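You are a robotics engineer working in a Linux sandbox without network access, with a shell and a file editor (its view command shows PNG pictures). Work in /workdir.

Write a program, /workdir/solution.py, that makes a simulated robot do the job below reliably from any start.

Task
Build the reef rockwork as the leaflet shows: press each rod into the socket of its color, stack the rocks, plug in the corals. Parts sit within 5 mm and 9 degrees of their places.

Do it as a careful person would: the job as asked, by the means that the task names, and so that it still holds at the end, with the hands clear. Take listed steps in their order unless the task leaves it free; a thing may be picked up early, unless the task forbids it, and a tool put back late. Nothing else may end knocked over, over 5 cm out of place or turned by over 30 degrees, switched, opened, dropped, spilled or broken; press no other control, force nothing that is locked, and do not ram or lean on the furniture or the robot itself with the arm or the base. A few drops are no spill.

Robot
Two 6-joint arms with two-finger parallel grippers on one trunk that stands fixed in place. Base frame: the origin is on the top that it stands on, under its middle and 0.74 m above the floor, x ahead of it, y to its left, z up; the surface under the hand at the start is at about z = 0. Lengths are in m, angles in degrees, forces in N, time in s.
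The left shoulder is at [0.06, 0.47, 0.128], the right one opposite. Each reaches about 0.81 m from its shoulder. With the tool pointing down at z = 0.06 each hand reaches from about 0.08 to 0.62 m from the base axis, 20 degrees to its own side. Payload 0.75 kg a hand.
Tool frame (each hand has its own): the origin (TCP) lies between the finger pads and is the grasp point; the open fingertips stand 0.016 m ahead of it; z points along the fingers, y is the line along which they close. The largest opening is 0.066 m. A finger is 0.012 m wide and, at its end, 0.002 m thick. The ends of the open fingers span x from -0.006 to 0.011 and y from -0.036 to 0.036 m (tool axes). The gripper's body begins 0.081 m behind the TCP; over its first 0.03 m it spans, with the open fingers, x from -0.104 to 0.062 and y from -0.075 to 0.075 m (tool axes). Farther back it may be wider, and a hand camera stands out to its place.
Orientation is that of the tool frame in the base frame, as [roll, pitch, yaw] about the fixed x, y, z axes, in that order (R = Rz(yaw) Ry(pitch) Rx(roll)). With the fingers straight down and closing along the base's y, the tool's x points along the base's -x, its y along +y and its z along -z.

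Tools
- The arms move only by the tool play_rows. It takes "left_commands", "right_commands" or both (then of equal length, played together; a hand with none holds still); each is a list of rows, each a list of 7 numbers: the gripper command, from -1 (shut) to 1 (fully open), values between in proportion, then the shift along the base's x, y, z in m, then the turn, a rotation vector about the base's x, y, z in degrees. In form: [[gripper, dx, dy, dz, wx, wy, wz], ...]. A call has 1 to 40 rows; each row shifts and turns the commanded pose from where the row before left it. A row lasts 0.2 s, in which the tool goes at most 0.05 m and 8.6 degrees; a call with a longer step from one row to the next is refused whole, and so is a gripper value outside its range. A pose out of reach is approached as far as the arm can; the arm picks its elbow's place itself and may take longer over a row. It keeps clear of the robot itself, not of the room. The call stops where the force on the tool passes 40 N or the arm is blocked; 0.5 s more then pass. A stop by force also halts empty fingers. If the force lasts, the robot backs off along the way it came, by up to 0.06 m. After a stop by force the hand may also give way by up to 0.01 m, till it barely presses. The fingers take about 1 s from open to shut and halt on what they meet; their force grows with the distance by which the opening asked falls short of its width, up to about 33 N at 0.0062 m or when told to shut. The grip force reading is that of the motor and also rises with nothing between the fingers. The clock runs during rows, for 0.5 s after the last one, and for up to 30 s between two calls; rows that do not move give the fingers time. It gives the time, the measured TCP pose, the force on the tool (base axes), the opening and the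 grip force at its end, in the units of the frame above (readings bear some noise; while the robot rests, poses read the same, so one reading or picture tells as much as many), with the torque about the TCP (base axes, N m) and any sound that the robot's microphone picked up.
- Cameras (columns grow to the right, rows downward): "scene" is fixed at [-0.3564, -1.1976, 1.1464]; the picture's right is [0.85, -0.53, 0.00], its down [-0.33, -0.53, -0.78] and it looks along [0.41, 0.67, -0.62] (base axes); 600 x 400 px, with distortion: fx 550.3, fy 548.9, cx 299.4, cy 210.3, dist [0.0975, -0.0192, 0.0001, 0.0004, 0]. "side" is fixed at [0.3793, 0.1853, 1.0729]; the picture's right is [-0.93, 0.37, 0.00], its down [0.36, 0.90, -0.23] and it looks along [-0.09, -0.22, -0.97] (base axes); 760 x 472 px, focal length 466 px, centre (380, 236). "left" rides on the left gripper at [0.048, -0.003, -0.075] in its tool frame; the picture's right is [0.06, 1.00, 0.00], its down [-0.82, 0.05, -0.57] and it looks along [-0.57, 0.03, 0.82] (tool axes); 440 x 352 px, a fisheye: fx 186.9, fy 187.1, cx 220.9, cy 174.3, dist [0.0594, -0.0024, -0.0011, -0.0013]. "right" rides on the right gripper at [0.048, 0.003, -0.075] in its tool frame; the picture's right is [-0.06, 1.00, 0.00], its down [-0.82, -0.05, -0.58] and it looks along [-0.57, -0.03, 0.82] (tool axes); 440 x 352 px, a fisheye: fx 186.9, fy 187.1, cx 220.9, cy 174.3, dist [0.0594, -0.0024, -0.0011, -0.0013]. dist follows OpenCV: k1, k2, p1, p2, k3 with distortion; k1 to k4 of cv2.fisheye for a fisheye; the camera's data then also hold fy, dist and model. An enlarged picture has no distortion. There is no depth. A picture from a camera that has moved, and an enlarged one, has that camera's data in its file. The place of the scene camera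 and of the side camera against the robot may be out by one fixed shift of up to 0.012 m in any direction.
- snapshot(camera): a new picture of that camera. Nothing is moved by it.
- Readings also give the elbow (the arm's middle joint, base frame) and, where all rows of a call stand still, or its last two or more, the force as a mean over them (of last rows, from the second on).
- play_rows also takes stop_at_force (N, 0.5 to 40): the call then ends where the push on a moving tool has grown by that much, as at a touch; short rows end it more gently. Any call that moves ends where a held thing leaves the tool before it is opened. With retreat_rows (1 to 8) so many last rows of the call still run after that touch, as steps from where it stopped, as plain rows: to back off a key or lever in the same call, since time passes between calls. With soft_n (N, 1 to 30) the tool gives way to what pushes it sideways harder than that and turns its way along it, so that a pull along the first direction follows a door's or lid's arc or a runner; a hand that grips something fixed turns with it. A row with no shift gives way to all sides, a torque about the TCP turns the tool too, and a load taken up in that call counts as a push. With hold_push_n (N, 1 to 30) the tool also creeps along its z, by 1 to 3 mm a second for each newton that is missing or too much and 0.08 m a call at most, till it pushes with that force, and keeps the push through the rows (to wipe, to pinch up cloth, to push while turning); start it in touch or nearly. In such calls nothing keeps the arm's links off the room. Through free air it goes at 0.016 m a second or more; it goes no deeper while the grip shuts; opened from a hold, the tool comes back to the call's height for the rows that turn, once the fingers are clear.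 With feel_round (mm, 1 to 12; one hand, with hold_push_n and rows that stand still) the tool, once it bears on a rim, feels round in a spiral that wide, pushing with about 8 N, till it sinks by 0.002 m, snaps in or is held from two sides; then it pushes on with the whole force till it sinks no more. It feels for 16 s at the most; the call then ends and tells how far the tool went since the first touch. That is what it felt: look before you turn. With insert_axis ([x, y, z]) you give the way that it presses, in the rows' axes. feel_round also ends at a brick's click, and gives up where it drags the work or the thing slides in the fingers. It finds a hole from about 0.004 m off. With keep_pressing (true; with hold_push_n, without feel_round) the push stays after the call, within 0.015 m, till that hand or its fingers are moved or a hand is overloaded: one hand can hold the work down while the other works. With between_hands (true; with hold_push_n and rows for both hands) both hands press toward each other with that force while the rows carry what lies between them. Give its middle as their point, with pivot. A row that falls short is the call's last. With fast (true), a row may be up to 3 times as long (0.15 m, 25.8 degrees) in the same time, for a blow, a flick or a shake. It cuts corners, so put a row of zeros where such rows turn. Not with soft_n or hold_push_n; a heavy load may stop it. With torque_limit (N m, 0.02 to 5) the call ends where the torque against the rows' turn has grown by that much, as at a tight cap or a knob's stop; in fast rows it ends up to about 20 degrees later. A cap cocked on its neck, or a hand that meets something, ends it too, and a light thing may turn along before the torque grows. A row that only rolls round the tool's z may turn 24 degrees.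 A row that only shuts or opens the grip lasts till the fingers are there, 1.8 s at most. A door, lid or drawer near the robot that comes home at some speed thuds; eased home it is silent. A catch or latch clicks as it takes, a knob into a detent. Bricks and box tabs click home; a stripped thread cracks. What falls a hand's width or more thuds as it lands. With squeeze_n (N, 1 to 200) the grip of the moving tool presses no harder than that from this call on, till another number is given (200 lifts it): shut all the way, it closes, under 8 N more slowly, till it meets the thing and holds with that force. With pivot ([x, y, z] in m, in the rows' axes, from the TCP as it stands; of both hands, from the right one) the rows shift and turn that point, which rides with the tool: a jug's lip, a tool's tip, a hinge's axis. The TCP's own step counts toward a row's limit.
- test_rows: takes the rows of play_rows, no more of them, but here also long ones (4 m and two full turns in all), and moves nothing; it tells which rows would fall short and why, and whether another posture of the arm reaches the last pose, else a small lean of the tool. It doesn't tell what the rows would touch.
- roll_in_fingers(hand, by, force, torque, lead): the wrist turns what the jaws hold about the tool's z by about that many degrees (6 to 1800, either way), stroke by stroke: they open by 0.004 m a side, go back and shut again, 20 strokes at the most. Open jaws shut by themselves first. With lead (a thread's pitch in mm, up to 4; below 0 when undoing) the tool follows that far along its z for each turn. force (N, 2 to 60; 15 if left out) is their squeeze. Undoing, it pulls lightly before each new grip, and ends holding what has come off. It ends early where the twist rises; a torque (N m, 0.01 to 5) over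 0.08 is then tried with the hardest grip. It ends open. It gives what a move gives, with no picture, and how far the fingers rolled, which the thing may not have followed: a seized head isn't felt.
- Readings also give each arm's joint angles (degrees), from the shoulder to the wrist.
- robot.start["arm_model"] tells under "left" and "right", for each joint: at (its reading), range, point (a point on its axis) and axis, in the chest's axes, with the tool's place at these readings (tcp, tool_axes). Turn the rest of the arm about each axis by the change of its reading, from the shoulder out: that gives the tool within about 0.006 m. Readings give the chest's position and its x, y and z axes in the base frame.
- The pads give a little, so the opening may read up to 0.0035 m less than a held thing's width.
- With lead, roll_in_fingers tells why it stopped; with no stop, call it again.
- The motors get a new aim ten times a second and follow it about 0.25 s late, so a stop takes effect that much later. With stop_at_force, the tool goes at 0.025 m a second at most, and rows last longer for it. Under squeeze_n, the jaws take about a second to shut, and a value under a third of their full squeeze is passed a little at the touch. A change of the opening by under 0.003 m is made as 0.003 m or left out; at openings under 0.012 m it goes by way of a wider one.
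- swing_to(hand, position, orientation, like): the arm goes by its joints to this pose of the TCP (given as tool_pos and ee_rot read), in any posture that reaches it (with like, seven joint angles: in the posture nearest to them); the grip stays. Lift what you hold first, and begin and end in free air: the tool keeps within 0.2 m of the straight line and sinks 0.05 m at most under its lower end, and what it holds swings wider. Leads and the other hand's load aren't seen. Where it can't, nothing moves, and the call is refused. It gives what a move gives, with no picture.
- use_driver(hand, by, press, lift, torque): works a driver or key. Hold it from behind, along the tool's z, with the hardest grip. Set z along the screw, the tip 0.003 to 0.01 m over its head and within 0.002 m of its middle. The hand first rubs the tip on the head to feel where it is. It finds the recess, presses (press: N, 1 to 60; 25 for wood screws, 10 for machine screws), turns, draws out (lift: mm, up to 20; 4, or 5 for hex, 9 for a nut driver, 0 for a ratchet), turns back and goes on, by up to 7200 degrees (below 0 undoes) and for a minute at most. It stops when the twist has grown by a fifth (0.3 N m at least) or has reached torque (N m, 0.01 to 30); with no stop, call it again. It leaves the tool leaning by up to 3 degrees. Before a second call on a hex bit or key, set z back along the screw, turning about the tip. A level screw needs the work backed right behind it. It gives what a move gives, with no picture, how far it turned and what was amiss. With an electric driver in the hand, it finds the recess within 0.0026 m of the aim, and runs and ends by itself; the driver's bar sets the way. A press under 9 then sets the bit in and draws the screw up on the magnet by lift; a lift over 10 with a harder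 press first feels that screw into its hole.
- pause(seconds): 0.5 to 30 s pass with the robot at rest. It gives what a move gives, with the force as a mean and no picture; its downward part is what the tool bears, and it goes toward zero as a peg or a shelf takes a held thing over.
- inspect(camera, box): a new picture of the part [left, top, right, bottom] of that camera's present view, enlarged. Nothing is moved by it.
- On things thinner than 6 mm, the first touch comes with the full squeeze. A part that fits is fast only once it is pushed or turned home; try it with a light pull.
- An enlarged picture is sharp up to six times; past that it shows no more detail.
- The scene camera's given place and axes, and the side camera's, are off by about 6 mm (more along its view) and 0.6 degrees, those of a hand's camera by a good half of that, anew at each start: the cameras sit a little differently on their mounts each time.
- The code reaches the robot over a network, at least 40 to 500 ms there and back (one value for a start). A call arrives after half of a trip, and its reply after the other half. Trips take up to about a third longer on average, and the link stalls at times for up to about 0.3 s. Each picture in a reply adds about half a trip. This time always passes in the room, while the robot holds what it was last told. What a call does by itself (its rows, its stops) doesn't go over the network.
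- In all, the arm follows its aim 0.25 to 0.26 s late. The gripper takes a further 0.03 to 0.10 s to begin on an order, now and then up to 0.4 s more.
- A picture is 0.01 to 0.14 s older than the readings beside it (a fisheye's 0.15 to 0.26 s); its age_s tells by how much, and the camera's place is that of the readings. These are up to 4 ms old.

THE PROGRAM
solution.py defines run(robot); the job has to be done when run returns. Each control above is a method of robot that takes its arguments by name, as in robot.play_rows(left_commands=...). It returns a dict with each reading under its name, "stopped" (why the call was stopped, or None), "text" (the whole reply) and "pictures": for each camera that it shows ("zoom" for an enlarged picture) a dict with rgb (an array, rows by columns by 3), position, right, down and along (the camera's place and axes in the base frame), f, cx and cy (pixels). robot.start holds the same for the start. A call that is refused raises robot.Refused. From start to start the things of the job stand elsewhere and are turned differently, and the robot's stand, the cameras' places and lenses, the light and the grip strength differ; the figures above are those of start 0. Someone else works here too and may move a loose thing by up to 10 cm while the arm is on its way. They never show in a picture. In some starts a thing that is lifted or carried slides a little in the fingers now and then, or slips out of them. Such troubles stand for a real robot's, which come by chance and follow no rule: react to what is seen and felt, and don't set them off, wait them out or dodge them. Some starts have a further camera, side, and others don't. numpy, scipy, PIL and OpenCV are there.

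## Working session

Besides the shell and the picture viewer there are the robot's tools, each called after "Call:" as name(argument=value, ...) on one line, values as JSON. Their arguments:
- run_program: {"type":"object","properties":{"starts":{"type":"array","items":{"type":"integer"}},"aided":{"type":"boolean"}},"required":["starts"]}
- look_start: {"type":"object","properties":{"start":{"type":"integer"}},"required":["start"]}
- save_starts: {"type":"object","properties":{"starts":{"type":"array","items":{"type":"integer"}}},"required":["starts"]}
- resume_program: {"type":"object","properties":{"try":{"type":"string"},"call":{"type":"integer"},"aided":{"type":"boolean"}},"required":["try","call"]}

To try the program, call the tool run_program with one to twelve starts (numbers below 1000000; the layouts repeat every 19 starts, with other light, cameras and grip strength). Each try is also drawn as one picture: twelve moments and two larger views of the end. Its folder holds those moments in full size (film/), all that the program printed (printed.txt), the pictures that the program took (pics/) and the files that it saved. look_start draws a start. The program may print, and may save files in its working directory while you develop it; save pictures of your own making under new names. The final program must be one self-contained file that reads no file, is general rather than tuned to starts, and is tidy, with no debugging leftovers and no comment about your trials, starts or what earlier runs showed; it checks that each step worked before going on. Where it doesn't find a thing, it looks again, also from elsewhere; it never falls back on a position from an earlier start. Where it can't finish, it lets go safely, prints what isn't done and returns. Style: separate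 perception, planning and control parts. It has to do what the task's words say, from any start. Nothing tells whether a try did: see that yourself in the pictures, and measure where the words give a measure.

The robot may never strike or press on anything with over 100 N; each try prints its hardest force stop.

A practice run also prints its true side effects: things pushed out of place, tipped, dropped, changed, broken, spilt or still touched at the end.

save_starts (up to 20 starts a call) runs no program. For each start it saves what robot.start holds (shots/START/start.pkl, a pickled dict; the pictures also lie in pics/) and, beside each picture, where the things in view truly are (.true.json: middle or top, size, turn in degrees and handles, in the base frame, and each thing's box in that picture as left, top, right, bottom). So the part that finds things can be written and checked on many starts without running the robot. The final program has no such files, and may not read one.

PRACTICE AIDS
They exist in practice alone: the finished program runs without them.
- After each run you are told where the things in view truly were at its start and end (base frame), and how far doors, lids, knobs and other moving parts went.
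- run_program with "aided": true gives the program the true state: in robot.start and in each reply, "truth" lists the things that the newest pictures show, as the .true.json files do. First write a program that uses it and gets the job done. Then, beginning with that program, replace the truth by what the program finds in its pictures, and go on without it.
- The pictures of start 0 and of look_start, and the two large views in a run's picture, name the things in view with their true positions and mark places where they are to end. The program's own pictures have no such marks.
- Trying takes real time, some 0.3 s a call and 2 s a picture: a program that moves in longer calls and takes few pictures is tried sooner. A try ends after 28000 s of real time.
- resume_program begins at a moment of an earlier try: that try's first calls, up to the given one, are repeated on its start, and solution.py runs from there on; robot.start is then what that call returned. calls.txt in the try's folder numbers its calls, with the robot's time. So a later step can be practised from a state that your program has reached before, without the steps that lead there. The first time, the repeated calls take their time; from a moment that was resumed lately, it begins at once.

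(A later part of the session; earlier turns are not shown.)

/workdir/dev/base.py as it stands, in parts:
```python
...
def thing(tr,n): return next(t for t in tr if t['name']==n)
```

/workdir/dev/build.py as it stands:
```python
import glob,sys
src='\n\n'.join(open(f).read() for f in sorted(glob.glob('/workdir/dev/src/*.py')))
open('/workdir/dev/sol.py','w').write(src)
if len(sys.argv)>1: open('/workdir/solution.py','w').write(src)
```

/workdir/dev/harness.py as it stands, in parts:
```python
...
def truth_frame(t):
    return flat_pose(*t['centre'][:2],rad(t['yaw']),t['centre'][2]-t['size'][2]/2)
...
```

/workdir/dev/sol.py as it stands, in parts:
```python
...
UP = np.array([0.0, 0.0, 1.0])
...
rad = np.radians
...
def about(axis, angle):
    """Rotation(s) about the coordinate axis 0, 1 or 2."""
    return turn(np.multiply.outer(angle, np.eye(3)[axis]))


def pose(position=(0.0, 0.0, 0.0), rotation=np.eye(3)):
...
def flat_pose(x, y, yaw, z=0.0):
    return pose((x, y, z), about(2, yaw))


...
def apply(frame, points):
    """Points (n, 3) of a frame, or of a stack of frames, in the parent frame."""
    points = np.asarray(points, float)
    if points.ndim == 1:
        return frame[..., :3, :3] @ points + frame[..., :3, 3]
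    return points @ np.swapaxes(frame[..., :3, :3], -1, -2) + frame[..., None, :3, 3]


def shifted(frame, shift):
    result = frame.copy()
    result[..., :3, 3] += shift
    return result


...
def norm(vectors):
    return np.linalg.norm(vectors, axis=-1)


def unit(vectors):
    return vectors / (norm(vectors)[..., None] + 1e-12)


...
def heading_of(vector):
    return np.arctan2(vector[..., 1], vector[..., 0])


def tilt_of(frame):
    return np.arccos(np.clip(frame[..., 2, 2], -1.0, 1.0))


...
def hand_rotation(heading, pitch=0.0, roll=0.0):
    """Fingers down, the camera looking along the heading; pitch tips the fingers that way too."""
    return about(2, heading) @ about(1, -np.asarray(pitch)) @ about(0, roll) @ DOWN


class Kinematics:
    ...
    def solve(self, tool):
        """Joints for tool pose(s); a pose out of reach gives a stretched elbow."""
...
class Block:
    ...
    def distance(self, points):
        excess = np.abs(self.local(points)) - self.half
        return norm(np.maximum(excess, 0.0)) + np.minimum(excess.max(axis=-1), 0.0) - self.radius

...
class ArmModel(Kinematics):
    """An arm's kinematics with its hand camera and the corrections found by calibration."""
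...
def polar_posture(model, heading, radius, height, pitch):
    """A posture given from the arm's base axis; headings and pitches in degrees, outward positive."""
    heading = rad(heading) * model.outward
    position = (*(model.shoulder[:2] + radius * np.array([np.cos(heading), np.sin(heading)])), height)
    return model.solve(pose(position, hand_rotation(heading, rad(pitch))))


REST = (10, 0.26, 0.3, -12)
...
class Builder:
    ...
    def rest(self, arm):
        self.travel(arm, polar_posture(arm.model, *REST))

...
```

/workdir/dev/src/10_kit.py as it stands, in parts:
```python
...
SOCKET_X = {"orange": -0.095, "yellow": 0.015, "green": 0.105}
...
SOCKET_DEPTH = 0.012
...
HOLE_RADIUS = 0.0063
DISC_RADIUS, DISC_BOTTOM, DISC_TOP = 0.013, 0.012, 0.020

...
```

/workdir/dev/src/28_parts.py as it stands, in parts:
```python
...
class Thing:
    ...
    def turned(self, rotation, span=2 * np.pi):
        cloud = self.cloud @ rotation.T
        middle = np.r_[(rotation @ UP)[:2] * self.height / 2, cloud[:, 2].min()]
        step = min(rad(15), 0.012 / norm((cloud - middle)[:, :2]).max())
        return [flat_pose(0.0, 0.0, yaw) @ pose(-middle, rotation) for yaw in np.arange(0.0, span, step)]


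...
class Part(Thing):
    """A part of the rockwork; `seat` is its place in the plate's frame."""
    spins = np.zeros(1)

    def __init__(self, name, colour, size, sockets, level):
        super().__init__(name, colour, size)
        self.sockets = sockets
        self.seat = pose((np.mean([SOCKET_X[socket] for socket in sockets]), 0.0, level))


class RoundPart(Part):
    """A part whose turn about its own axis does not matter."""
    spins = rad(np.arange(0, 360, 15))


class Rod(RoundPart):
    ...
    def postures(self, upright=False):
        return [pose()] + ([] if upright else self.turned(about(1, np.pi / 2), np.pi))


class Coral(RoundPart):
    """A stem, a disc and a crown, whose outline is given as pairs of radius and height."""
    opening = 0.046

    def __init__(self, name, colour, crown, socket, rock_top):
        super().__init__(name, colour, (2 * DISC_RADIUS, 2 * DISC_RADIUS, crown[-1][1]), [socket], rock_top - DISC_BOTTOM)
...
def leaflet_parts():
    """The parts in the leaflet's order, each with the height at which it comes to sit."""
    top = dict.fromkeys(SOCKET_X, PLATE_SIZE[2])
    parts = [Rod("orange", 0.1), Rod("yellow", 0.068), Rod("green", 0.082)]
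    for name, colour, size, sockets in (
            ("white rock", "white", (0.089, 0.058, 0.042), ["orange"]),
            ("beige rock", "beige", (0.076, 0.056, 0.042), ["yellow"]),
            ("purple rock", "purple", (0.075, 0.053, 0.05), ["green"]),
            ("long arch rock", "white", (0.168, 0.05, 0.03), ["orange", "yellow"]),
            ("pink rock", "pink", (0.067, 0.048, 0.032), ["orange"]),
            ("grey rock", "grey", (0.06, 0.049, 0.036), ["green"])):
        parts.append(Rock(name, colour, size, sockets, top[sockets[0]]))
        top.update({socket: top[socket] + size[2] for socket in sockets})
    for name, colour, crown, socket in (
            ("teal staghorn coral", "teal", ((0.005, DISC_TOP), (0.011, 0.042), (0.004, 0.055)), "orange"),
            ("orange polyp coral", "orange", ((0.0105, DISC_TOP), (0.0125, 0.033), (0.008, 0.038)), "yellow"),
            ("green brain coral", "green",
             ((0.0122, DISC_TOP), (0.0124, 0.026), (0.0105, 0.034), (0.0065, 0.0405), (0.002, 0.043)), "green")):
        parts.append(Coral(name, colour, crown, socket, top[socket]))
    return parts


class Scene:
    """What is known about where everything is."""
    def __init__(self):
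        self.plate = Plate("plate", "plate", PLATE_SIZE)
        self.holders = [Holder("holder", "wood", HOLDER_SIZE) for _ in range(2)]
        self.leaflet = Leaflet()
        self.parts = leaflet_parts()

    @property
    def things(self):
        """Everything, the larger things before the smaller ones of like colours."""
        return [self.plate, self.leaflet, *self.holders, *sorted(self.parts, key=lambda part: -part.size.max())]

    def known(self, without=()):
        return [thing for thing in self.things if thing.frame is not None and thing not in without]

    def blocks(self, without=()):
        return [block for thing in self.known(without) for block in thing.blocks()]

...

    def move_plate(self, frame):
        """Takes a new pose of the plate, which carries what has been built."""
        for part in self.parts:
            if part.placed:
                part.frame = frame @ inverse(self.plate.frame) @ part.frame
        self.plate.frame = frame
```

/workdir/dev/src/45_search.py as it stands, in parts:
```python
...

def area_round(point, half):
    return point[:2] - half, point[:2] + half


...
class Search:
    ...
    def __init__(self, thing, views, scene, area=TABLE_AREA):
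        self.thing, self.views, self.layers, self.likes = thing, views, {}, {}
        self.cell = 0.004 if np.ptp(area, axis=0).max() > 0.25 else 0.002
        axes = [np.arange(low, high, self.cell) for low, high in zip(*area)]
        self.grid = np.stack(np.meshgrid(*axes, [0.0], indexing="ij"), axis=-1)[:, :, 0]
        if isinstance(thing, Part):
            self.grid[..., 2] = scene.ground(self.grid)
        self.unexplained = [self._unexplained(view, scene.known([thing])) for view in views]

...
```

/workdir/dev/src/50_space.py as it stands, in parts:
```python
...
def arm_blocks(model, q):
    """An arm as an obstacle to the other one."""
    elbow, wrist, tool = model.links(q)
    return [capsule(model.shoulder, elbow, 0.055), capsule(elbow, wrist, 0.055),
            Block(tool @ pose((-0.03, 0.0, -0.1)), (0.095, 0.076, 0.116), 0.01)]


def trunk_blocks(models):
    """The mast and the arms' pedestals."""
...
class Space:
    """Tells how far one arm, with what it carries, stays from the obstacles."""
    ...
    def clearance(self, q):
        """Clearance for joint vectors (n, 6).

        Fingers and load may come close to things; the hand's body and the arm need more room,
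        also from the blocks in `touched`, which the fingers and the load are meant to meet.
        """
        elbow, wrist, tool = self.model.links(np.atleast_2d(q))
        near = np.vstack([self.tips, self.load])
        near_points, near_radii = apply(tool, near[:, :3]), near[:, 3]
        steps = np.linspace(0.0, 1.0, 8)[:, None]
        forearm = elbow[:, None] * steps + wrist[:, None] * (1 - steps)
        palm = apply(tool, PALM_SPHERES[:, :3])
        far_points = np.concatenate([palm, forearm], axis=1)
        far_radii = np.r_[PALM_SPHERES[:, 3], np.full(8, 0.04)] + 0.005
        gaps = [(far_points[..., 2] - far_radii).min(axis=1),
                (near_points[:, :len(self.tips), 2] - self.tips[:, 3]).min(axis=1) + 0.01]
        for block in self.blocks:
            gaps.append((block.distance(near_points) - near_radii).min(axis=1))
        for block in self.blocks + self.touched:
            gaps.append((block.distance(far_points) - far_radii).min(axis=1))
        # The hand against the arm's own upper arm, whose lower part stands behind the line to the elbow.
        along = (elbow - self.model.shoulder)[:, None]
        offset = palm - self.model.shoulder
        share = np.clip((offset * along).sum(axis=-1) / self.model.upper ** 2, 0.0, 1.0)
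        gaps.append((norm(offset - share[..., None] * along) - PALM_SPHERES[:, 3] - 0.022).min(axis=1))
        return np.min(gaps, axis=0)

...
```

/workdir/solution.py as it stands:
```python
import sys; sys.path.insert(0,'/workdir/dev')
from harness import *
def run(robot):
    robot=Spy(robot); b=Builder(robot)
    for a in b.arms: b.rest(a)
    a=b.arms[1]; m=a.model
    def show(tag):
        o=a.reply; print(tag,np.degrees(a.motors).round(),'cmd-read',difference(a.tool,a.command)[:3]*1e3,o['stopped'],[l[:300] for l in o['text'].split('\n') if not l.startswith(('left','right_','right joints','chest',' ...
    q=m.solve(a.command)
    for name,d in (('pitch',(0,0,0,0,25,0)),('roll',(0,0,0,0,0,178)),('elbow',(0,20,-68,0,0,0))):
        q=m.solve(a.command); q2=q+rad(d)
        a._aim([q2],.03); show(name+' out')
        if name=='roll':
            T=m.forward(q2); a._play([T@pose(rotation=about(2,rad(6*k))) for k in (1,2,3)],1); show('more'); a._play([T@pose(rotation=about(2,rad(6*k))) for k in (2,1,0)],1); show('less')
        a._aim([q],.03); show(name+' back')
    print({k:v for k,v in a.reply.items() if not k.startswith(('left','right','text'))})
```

```bash
cd /workdir/dev
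python3 - <<'E'
def sub(f,a,b):
    s=open('src/'+f).read(); assert a in s,(f,a); open('src/'+f,'w').write(s.replace(a,b))
sub('10_kit.py','0.013, 0.012, 0.020','0.0131, 0.015, 0.0235')
sub('28_parts.py','((0.0122, DISC_TOP), (0.0124, 0.026), (0.0105, 0.034), (0.0065, 0.0405), (0.002, 0.043))','((0.0128, DISC_TOP), (0.013, 0.028), (0.0112, 0.035), (0.007, 0.0408), (0.002, 0.043))')
sub('28_parts.py','''    """A part of the rockwork; `seat` is its place in the plate's frame."""
    spins = np.zeros(1)
''','''    """A part of the rockwork; `seat` is its place in the plate's frame."""
    supports = ()  # the things that show where it goes in or on
''')
sub('28_parts.py','''        self.seat = pose((np.mean([SOCKET_X[socket] for socket in sockets]), 0.0, level))
''','''        self.seat = pose((np.mean([SOCKET_X[socket] for socket in sockets]), 0.0, level))

    def equivalents(self, frame):
        """Frames in which the part looks and serves the same."""
        return frame[None]
''')
sub('28_parts.py','''    spins = rad(np.arange(0, 360, 15))
''','''
    def equivalents(self, frame):
        if tilt_of(frame) < rad(15):
            return frame @ pose(rotation=about(2, rad(np.arange(0, 360, 15))))
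        level = unit(np.cross(UP, frame[:3, 2]))
        frame = pose(frame[:3, 3], np.c_[np.cross(level, frame[:3, 2]), level, frame[:3, 2]])
        return frame @ pose(rotation=about(2, np.array([0.0, np.pi])))
''')
sub('28_parts.py','''        return [pose()] + ([] if upright else self.turned(about(1, np.pi / 2), np.pi))
''','''        return [pose()] + ([] if upright else self.turned(about(1, np.pi / 2), np.pi))

    def equivalents(self, frame):
        frames = super().equivalents(frame)
        if tilt_of(frame) < rad(15):
            return frames
        return np.vstack([frames, frames @ pose(UP * self.height, about(0, np.pi))])
''')
sub('28_parts.py','''        self.parts = leaflet_parts()
''','''        self.parts = leaflet_parts()
        rods, rocks = {}, {}
        for part in self.parts:
            if isinstance(part, Rod):
                part.supports, part.depth, rods[part.colour] = [self.plate], SOCKET_DEPTH, part
            elif isinstance(part, Rock):
                part.supports = [rods[socket] for socket in part.sockets]
                part.depth = max(rod.seat[2, 3] + rod.height for rod in part.supports) - part.seat[2, 3]
                rocks.update(dict.fromkeys(part.sockets, part))
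            else:
                part.supports, part.depth = [rocks[part.sockets[0]]], DISC_BOTTOM
''')
sub('28_parts.py','''    supports = ()  # the things that show where it goes in or on
''','''    supports = ()  # the things that it goes into or onto
    depth = 0.0    # how far it slides into or onto them
''')
sub('28_parts.py','''    def move_plate(self, frame):''','''    def entries(self, part):
        """The mouths of the holes, or the tops of the rods, at which a part goes in or on."""
        if isinstance(part, Rock):
            return np.array([apply(rod.frame, UP * rod.height) for rod in part.supports])
        support, nominal = part.supports[0], part.seat[:3, 3] + UP * part.depth
        return apply(support.frame, [nominal - (support.seat[:3, 3] if support is not self.plate else 0.0)])

    def goal(self, part):
        """Where a part is to end, going by where its supports are."""
        entries = self.entries(part)
        yaw = heading_of(entries[1] - entries[0] if len(entries) > 1 else self.plate.frame[:3, 0])
        return flat_pose(*entries.mean(axis=0)[:2], yaw, entries[:, 2].max() - part.depth)

    def move_plate(self, frame):''')
sub('45_search.py','''        self.cell = 0.004 if np.ptp(area, axis=0).max() > 0.25 else 0.002
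''','''        self.cell = 0.004 if np.ptp(area, axis=0).max() > 0.3 else 0.002
''')
sub('45_search.py','''def area_round(point, half):
    return point[:2] - half, point[:2] + half
''','''def area_round(thing, margin):
    half = thing.size.max() / 2 + margin
    return thing.middle[:2] - half, thing.middle[:2] + half
''')
sub('50_space.py','''                (near_points[:, :len(self.tips), 2] - self.tips[:, 3]).min(axis=1) + 0.01]''','''                (near_points[..., 2] - near_radii).min(axis=1) + 0.004]''')
E
cat > src/60_grasps.py <<'E'
# =============================================================================
# Planning: grasps, and who carries a part where
# =============================================================================

PAD = np.array([0.002, 0.0, 0.008])  # the point between the fingers that bears on a part
CLEAR_ABOVE = 0.014  # how far a part or the fingers are kept over what they are about to meet


def pad_grasp(point, heading, pitch, roll=0.0):
    rotation = hand_rotation(heading, rad(pitch), rad(roll))
    return pose(np.asarray(point) - rotation @ PAD, rotation)


def overhang(pitch):
    """How far the fingers' ends reach below the pad's point."""
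    return 0.008 * np.cos(rad(pitch)) + 0.006 * abs(np.sin(rad(pitch)))


def grasps_of(part):
    """Tool poses in the part's frame, and their costs."""
    pitches = (-55, -47, -40, -33, -20, 0, 10, 20, 30, 38, 45, 52, 60, 68)
    if isinstance(part, Rod):
        # The shallow grasps take a lying rod without the fingers meeting the table.
        found = [(pad_grasp((0, 0, part.height - 0.022), 0.0, pitch), abs(pitch - 18) / 40) for pitch in pitches]
        found += [(pad_grasp((-np.sign(pitch) * (overhang(90 - abs(pitch)) - 0.004), 0, part.height - 0.026), 0.0, pitch),
                   2 + abs(pitch - 18) / 40) for pitch in pitches if abs(pitch) > 30]
    elif isinstance(part, Coral):
        found = [(pad_grasp((0, 0, DISC_BOTTOM + 0.0012 + overhang(pitch)), 0.0, pitch), abs(pitch - 24) / 40)
                 for pitch in pitches]
    else:
        found = [(pad_grasp((0, 0, part.height / 2), heading, pitch, roll), abs(pitch - 5) / 40 + abs(roll) / 8)
                 for heading in (0.0, np.pi) for pitch in (-25, -12, 0, 10, 20, 30, 40) for roll in (-8, 0, 8)]
    return np.array([grasp for grasp, _ in found]), np.array([cost for _, cost in found])


def approach_height(part, frame, grasp):
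    """How far over a grasp the hand has to be for its fingers to clear the part."""
    return max(apply(frame, part.cloud)[:, 2].max() - apply(frame @ grasp, PAD)[2] + 0.01 + CLEAR_ABOVE, 0.04)


def rate_grasps(space, frames, grasps, rise):
    """For each grasp, the best of the part's frames and its merit.

    The hand must be able to go straight up from there by `rise`; where it cannot, the merit is -inf.
    """
    tools = (frames[None] @ grasps[:, None]).reshape(-1, 4, 4)
    heights = np.linspace(0.0, rise, 4)
    postures = np.array([space.model.solve(shifted(tools, height * UP)) for height in heights])
    slack = np.minimum(space.model.slack(postures).min(axis=0), rad(20))
    clear = np.where((slack > 0) & (np.ptp(postures, axis=0).max(axis=-1) < rad(60)), 0.015, -1.0)
    for q in postures:
        live = clear > 0.001
        if live.any():
            clear[live] = np.minimum(clear[live], space.clearance(q[live]))
    merit = 2 * np.sqrt(np.abs(clear) / 0.015) + slack / rad(20) - np.abs(postures[0]) @ (0, 0, 0, 0.3, 0, 0.1)
    merit = np.where(clear > 0.001, merit, -np.inf).reshape(len(grasps), -1)
    return frames[merit.argmax(axis=1)], merit.max(axis=1)


@dataclass
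class Carry:
    """One arm takes a part from one frame to another, which is its seat or a stop on the table."""
    side: str
    grasp: np.ndarray
    source: np.ndarray
    target: np.ndarray
    final: bool


class Planner:
    """Plans with the scene as it is known, and with the idle arm at rest."""

    def __init__(self, scene, models):
        self.scene, self.models = scene, {model.side: model for model in models}

    def space(self, side, part, touched=(), load=None):
        idle = next(model for model in self.models.values() if model.side != side)
        blocks = trunk_blocks(self.models.values()) + arm_blocks(idle, polar_posture(idle, *REST))
        return Space(self.models[side], blocks + self.scene.blocks([part, *touched]), part.opening, load,
                     [block for thing in touched for block in thing.blocks()])

    def at_source(self, side, part, grasps):
        rise = max(approach_height(part, part.frame, grasps[0]), 0.05)
        return rate_grasps(self.space(side, part, [part]), part.equivalents(part.frame), grasps, rise)

    def at_seat(self, side, part, grasps):
        space = self.space(side, part, part.supports if isinstance(part, Coral) else ())
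        return rate_grasps(space, part.equivalents(self.scene.goal(part)), grasps, max(part.depth + CLEAR_ABOVE, 0.045))

    def stops(self, part, near):
        """Frames in which the part can be put on a free piece of table, the nearest first."""
        spots = np.stack(np.meshgrid(np.arange(0.08, 0.52, 0.025), np.arange(-0.45, 0.46, 0.025), [0.01]), -1).reshape(-1, 3)
        blocks = self.scene.blocks([part]) + trunk_blocks(self.models.values())
        postures = part.postures(upright=not isinstance(part, Rod))
        postures = np.array([each for each in postures if not isinstance(part, Rod) or tilt_of(each) > 0])
        room = np.min([block.distance(spots) for block in blocks], axis=0)
        for index in np.argsort(norm(spots - near) - 2 * np.minimum(room, 0.07)):
            frames = shifted(postures[::len(postures) // 16 + 1], spots[index] * (1, 1, 0))
            points = apply(frames, part.spheres[:, :3])
            free = np.min([(block.distance(points) - part.spheres[:, 3]).min(axis=1) for block in blocks], axis=0) > 0.018
            if free.any():
                yield frames[free]

    def at_stop(self, side, part, frames, grasps):
        """For each of a stop's frames, and for each grasp: the equivalent frame to use and its merit."""
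        space = self.space(side, part)
        return zip(*(rate_grasps(space, part.equivalents(frame), grasps, 0.055) for frame in frames))

    def carry(self, part):
        """The next carry that brings a part to its seat or to where it can be taken anew, or None."""
        grasps, costs = grasps_of(part)
        takes = {side: self.at_source(side, part, grasps) for side in self.models}
        puts = {side: self.at_seat(side, part, grasps) for side in self.models}
        merits = {side: takes[side][1] + puts[side][1] - costs for side in self.models}
        side = max(merits, key=lambda each: merits[each].max())
        best = np.argmax(merits[side])
        if np.isfinite(merits[side][best]):
            return Carry(side, grasps[best], takes[side][0][best], puts[side][0][best], True)
        giver = max(takes, key=lambda each: (takes[each][1] - costs).max())
        taker = max(puts, key=lambda each: (puts[each][1] - costs).max())
        first, second = (np.flatnonzero(np.isfinite(rating[1])) for rating in (takes[giver], puts[taker]))
        if not len(first) or not len(second):
            return None
        middle = (self.models[giver].shoulder + self.models[taker].shoulder) / 2 * (1, 1, 0) + (0.2, 0.0, 0.0)
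        options = []
        for frames in itertools.islice(self.stops(part, middle), 150):
            targets, giving = self.at_stop(giver, part, frames, grasps[first])
            giving = np.array(giving) + (takes[giver][1] - costs)[first]
            usable = np.flatnonzero(np.isfinite(giving.max(axis=1)))
            if len(usable):
                taking = np.array(list(self.at_stop(taker, part, frames[usable], grasps[second]))[1])
                taking = (taking + (puts[taker][1] - costs)[second]).max(axis=1)
                for index, merit in zip(usable[np.isfinite(taking)], taking[np.isfinite(taking)]):
                    best = np.argmax(giving[index])
                    options.append((merit + giving[index, best], Carry(
                        giver, grasps[first[best]], takes[giver][0][first[best]], targets[index][best], False)))
            if len(options) > 12:
                break
        return max(options, key=lambda option: option[0])[1] if options else None
E
python3 build.py; cat > tplan.py <<'E'
from harness import *
import time,json,glob
def layout(n):
    s=pickle.load(open(f'/workdir/shots/{n}/start.pkl','rb')); T={}
    for f in glob.glob(f'/workdir/shots/{n}/pics/*.true.json'):
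        j=json.load(open(f)); T.update({t['name']:t for t in (j if isinstance(j,list) else j['things'])})
    sc=Scene()
    for p in sc.parts:
        t=T[p.name]; p.frame=truth_frame(t)
        if t['tilt']>5:
            R=about(2,rad(t['yaw']+(0 if n else 0)))@about(1,rad(t['tilt'])); p.frame=pose(np.array(t['centre'])-R@UP*p.height/2,R)
    for h,k in zip(sc.holders+[sc.plate,sc.leaflet],('rod holder','frag holder','rock base plate','leaflet')):
        if k in T: h.frame=truth_frame(T[k])
    return s,sc
if __name__=='__main__':
  for n in map(int,sys.argv[1:]):
    s,sc=layout(n); P=Planner(sc,[ArmModel(s,k) for k in ('left','right')]); out=[]; t0=time.time()
    for p in sc.parts:
        o=p.name[:3]
        for k in range(3):
            c=P.carry(p)
            if c is None: o+='!!NONE'; break
            pitch=np.degrees(np.arctan2(c.grasp[2,0],-c.grasp[2,2])); roll=np.degrees(np.arcsin(c.grasp[2,1]))
            cl=[P.space(c.side,p,[p]).clearance(P.models[c.side].solve(c.source@c.grasp))[0]]
            o+=':%s%d%s'%(c.side[0].upper(),round(pitch),'r' if abs(roll)>1 else '')+('(%.0f)'%(cl[0]*1e3) if cl[0]<.005 else ''); p.frame=c.target
            if c.final: break
            o+='[%.2f,%.2f]'%tuple(c.target[:2,3])
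        p.frame=sc.goal(p); p.placed=True; out.append(o)
    print(n,round(time.time()-t0),' '.join(out),flush=True)
E
(python3 tplan.py 0 1 2 3 4 5 6 7 8 9 > /tmp/p1 2>&1 &  python3 tplan.py 10 11 12 13 14 15 16 17 18 >/tmp/p2 2>&1; wait); cat /tmp/p1 /tmp/p2
```

```text
0 8 ora:L-20 yel:L-20 gre:L-20 whi:R-20 bei:R0 pur:R-20 lon:L-10r pin:L-20 gre:L0 tea:R-20 ora:R-20 gre:R-68
1 8 ora:L-20 yel:L-20 gre:L-10 whi:L-20r bei:R12 pur:R0 lon:L0 pin:L0 gre:L12 tea:R-45 ora:R-20 gre:R-10
2 8 ora:L-20 yel:L-20 gre:L-38 whi:R-20 bei:R-10(4) pur:R0 lon:L-10 pin:L0 gre:R-20 tea:R-20 ora!!NONE gre:R-30
3 8 ora:L-20 yel:L-20 gre:L-10 whi:R-20 bei:R0 pur:R-20 lon:L0 pin:L-20 gre:L-10 tea:R-20 ora:R-10 gre:R-20
4 10 ora:L-20 yel:R-20 gre:L-20 whi:R-20 bei:R0 pur:R0 lon:L0 pin:L0 gre:L-30 tea:R-20 ora:R-20 gre:R-20
5 9 ora:L-20 yel:L-20 gre:L-20 whi:R-20 bei:R0 pur:R0 lon:L0 pin:L0 gre:L-30 tea:R-20 ora:R-20 gre:R-20
6 12 ora:L-20 yel:L-20 gre:L-10 whi:L-10r bei:R0[0.23,-0.02]:L0 pur:R0[0.23,-0.02]:L0 lon:L0 pin:L0 gre:L0 tea:R-30 ora:R-20 gre:R-30
7 8 ora:L-20 yel:L-20 gre:L-10 whi:R25 bei:R-20 pur:R-30r lon:L0 pin:L0r gre:L0 tea:R-20 ora:L-20 gre:R-38
8 9 ora:L-20 yel:L-20 gre:L-10 whi:L-30 bei:R-10 pur:R0 lon:L0 pin:L0 gre:L0 tea:R-38 ora:R-20 gre:R-10
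9 9 ora:L-20 yel:L-20 gre:L-10 whi:R-20 bei:R0 pur:R0 lon:L-10 pin:L-40r gre:L0 tea:R-20 ora:R-20 gre:R-10
10 9 ora:L-20 yel:L-20 gre:L-10 whi:L-10r bei:R0 pur:R0 lon:L0 pin:L-20 gre:L-10 tea:R-38 ora:R-10 gre:L-20
11 8 ora:L-20 yel:L-20 gre:L-10 whi:L-20 bei:R-10 pur:R0 lon:L0 pin:L0 gre:L-10 tea:R-45 ora:R-20 gre:R-10
12 9 ora:L-20 yel:L-20 gre:L-20 whi:R-30 bei:R0 pur:R0 lon:L0 pin:L0 gre:L-10 tea:R-38 ora:R-20 gre:L-20
13 9 ora:L-20 yel:L-20 gre:L-20 whi:R-20 bei:L0 pur:R0 lon:L0 pin:L0 gre:L-20 tea:R-30 ora:R-20 gre:R-20
14 10 ora:L-20 yel:L-20 gre:L-38 whi:L-20 bei:R0 pur:R0 lon:L0 pin:L0 gre:R-10 tea:R-20 ora:R-20 gre:R-20
15 11 ora:L-20 yel:L-20 gre:L-10 whi:R0[0.31,0.00]:L-20 bei:R0 pur:R0 lon:L0 pin:L0 gre:L0 tea:R-38 ora:L-20 gre:R-20
16 12 ora:L-20 yel:L-20 gre:L-10 whi:L-20r bei:R0[0.23,-0.02]:L0 pur:R0[0.23,-0.02]:L0 lon:L0 pin:L0 gre:L0 tea:R-52 ora:L-20 gre:L-20
17 9 ora:L-20 yel:L-10 gre:L-10 whi:R12r bei:R-10 pur:R-30 lon:L0 pin:L0 gre:L0 tea:R-20 ora:L-20 gre:R-38
18 9 ora:L-20 yel:L-20 gre:L-10 whi:R-30 bei:R0 pur:R0 lon:L0 pin:L0 gre:L0 tea:R-30 ora:R-20 gre:R-20
```

```bash
cd /workdir; wc -l dev/src/*.py; cat dev/build.py
```

```text
   13 dev/src/00_head.py
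   70 dev/src/10_kit.py
  154 dev/src/20_geometry.py
   39 dev/src/22_block.py
  109 dev/src/25_camera.py
  281 dev/src/28_parts.py
  107 dev/src/30_view.py
  139 dev/src/35_contour.py
   74 dev/src/40_plate.py
  114 dev/src/45_search.py
  111 dev/src/50_space.py
   47 dev/src/55_looks.py
  139 dev/src/60_grasps.py
  146 dev/src/70_arm.py
   59 dev/src/80_job.py
 1602 total
import glob,sys
src='\n\n'.join(open(f).read() for f in sorted(glob.glob('/workdir/dev/src/*.py')))
open('/workdir/dev/sol.py','w').write(src)
if len(sys.argv)>1: open('/workdir/solution.py','w').write(src)
```

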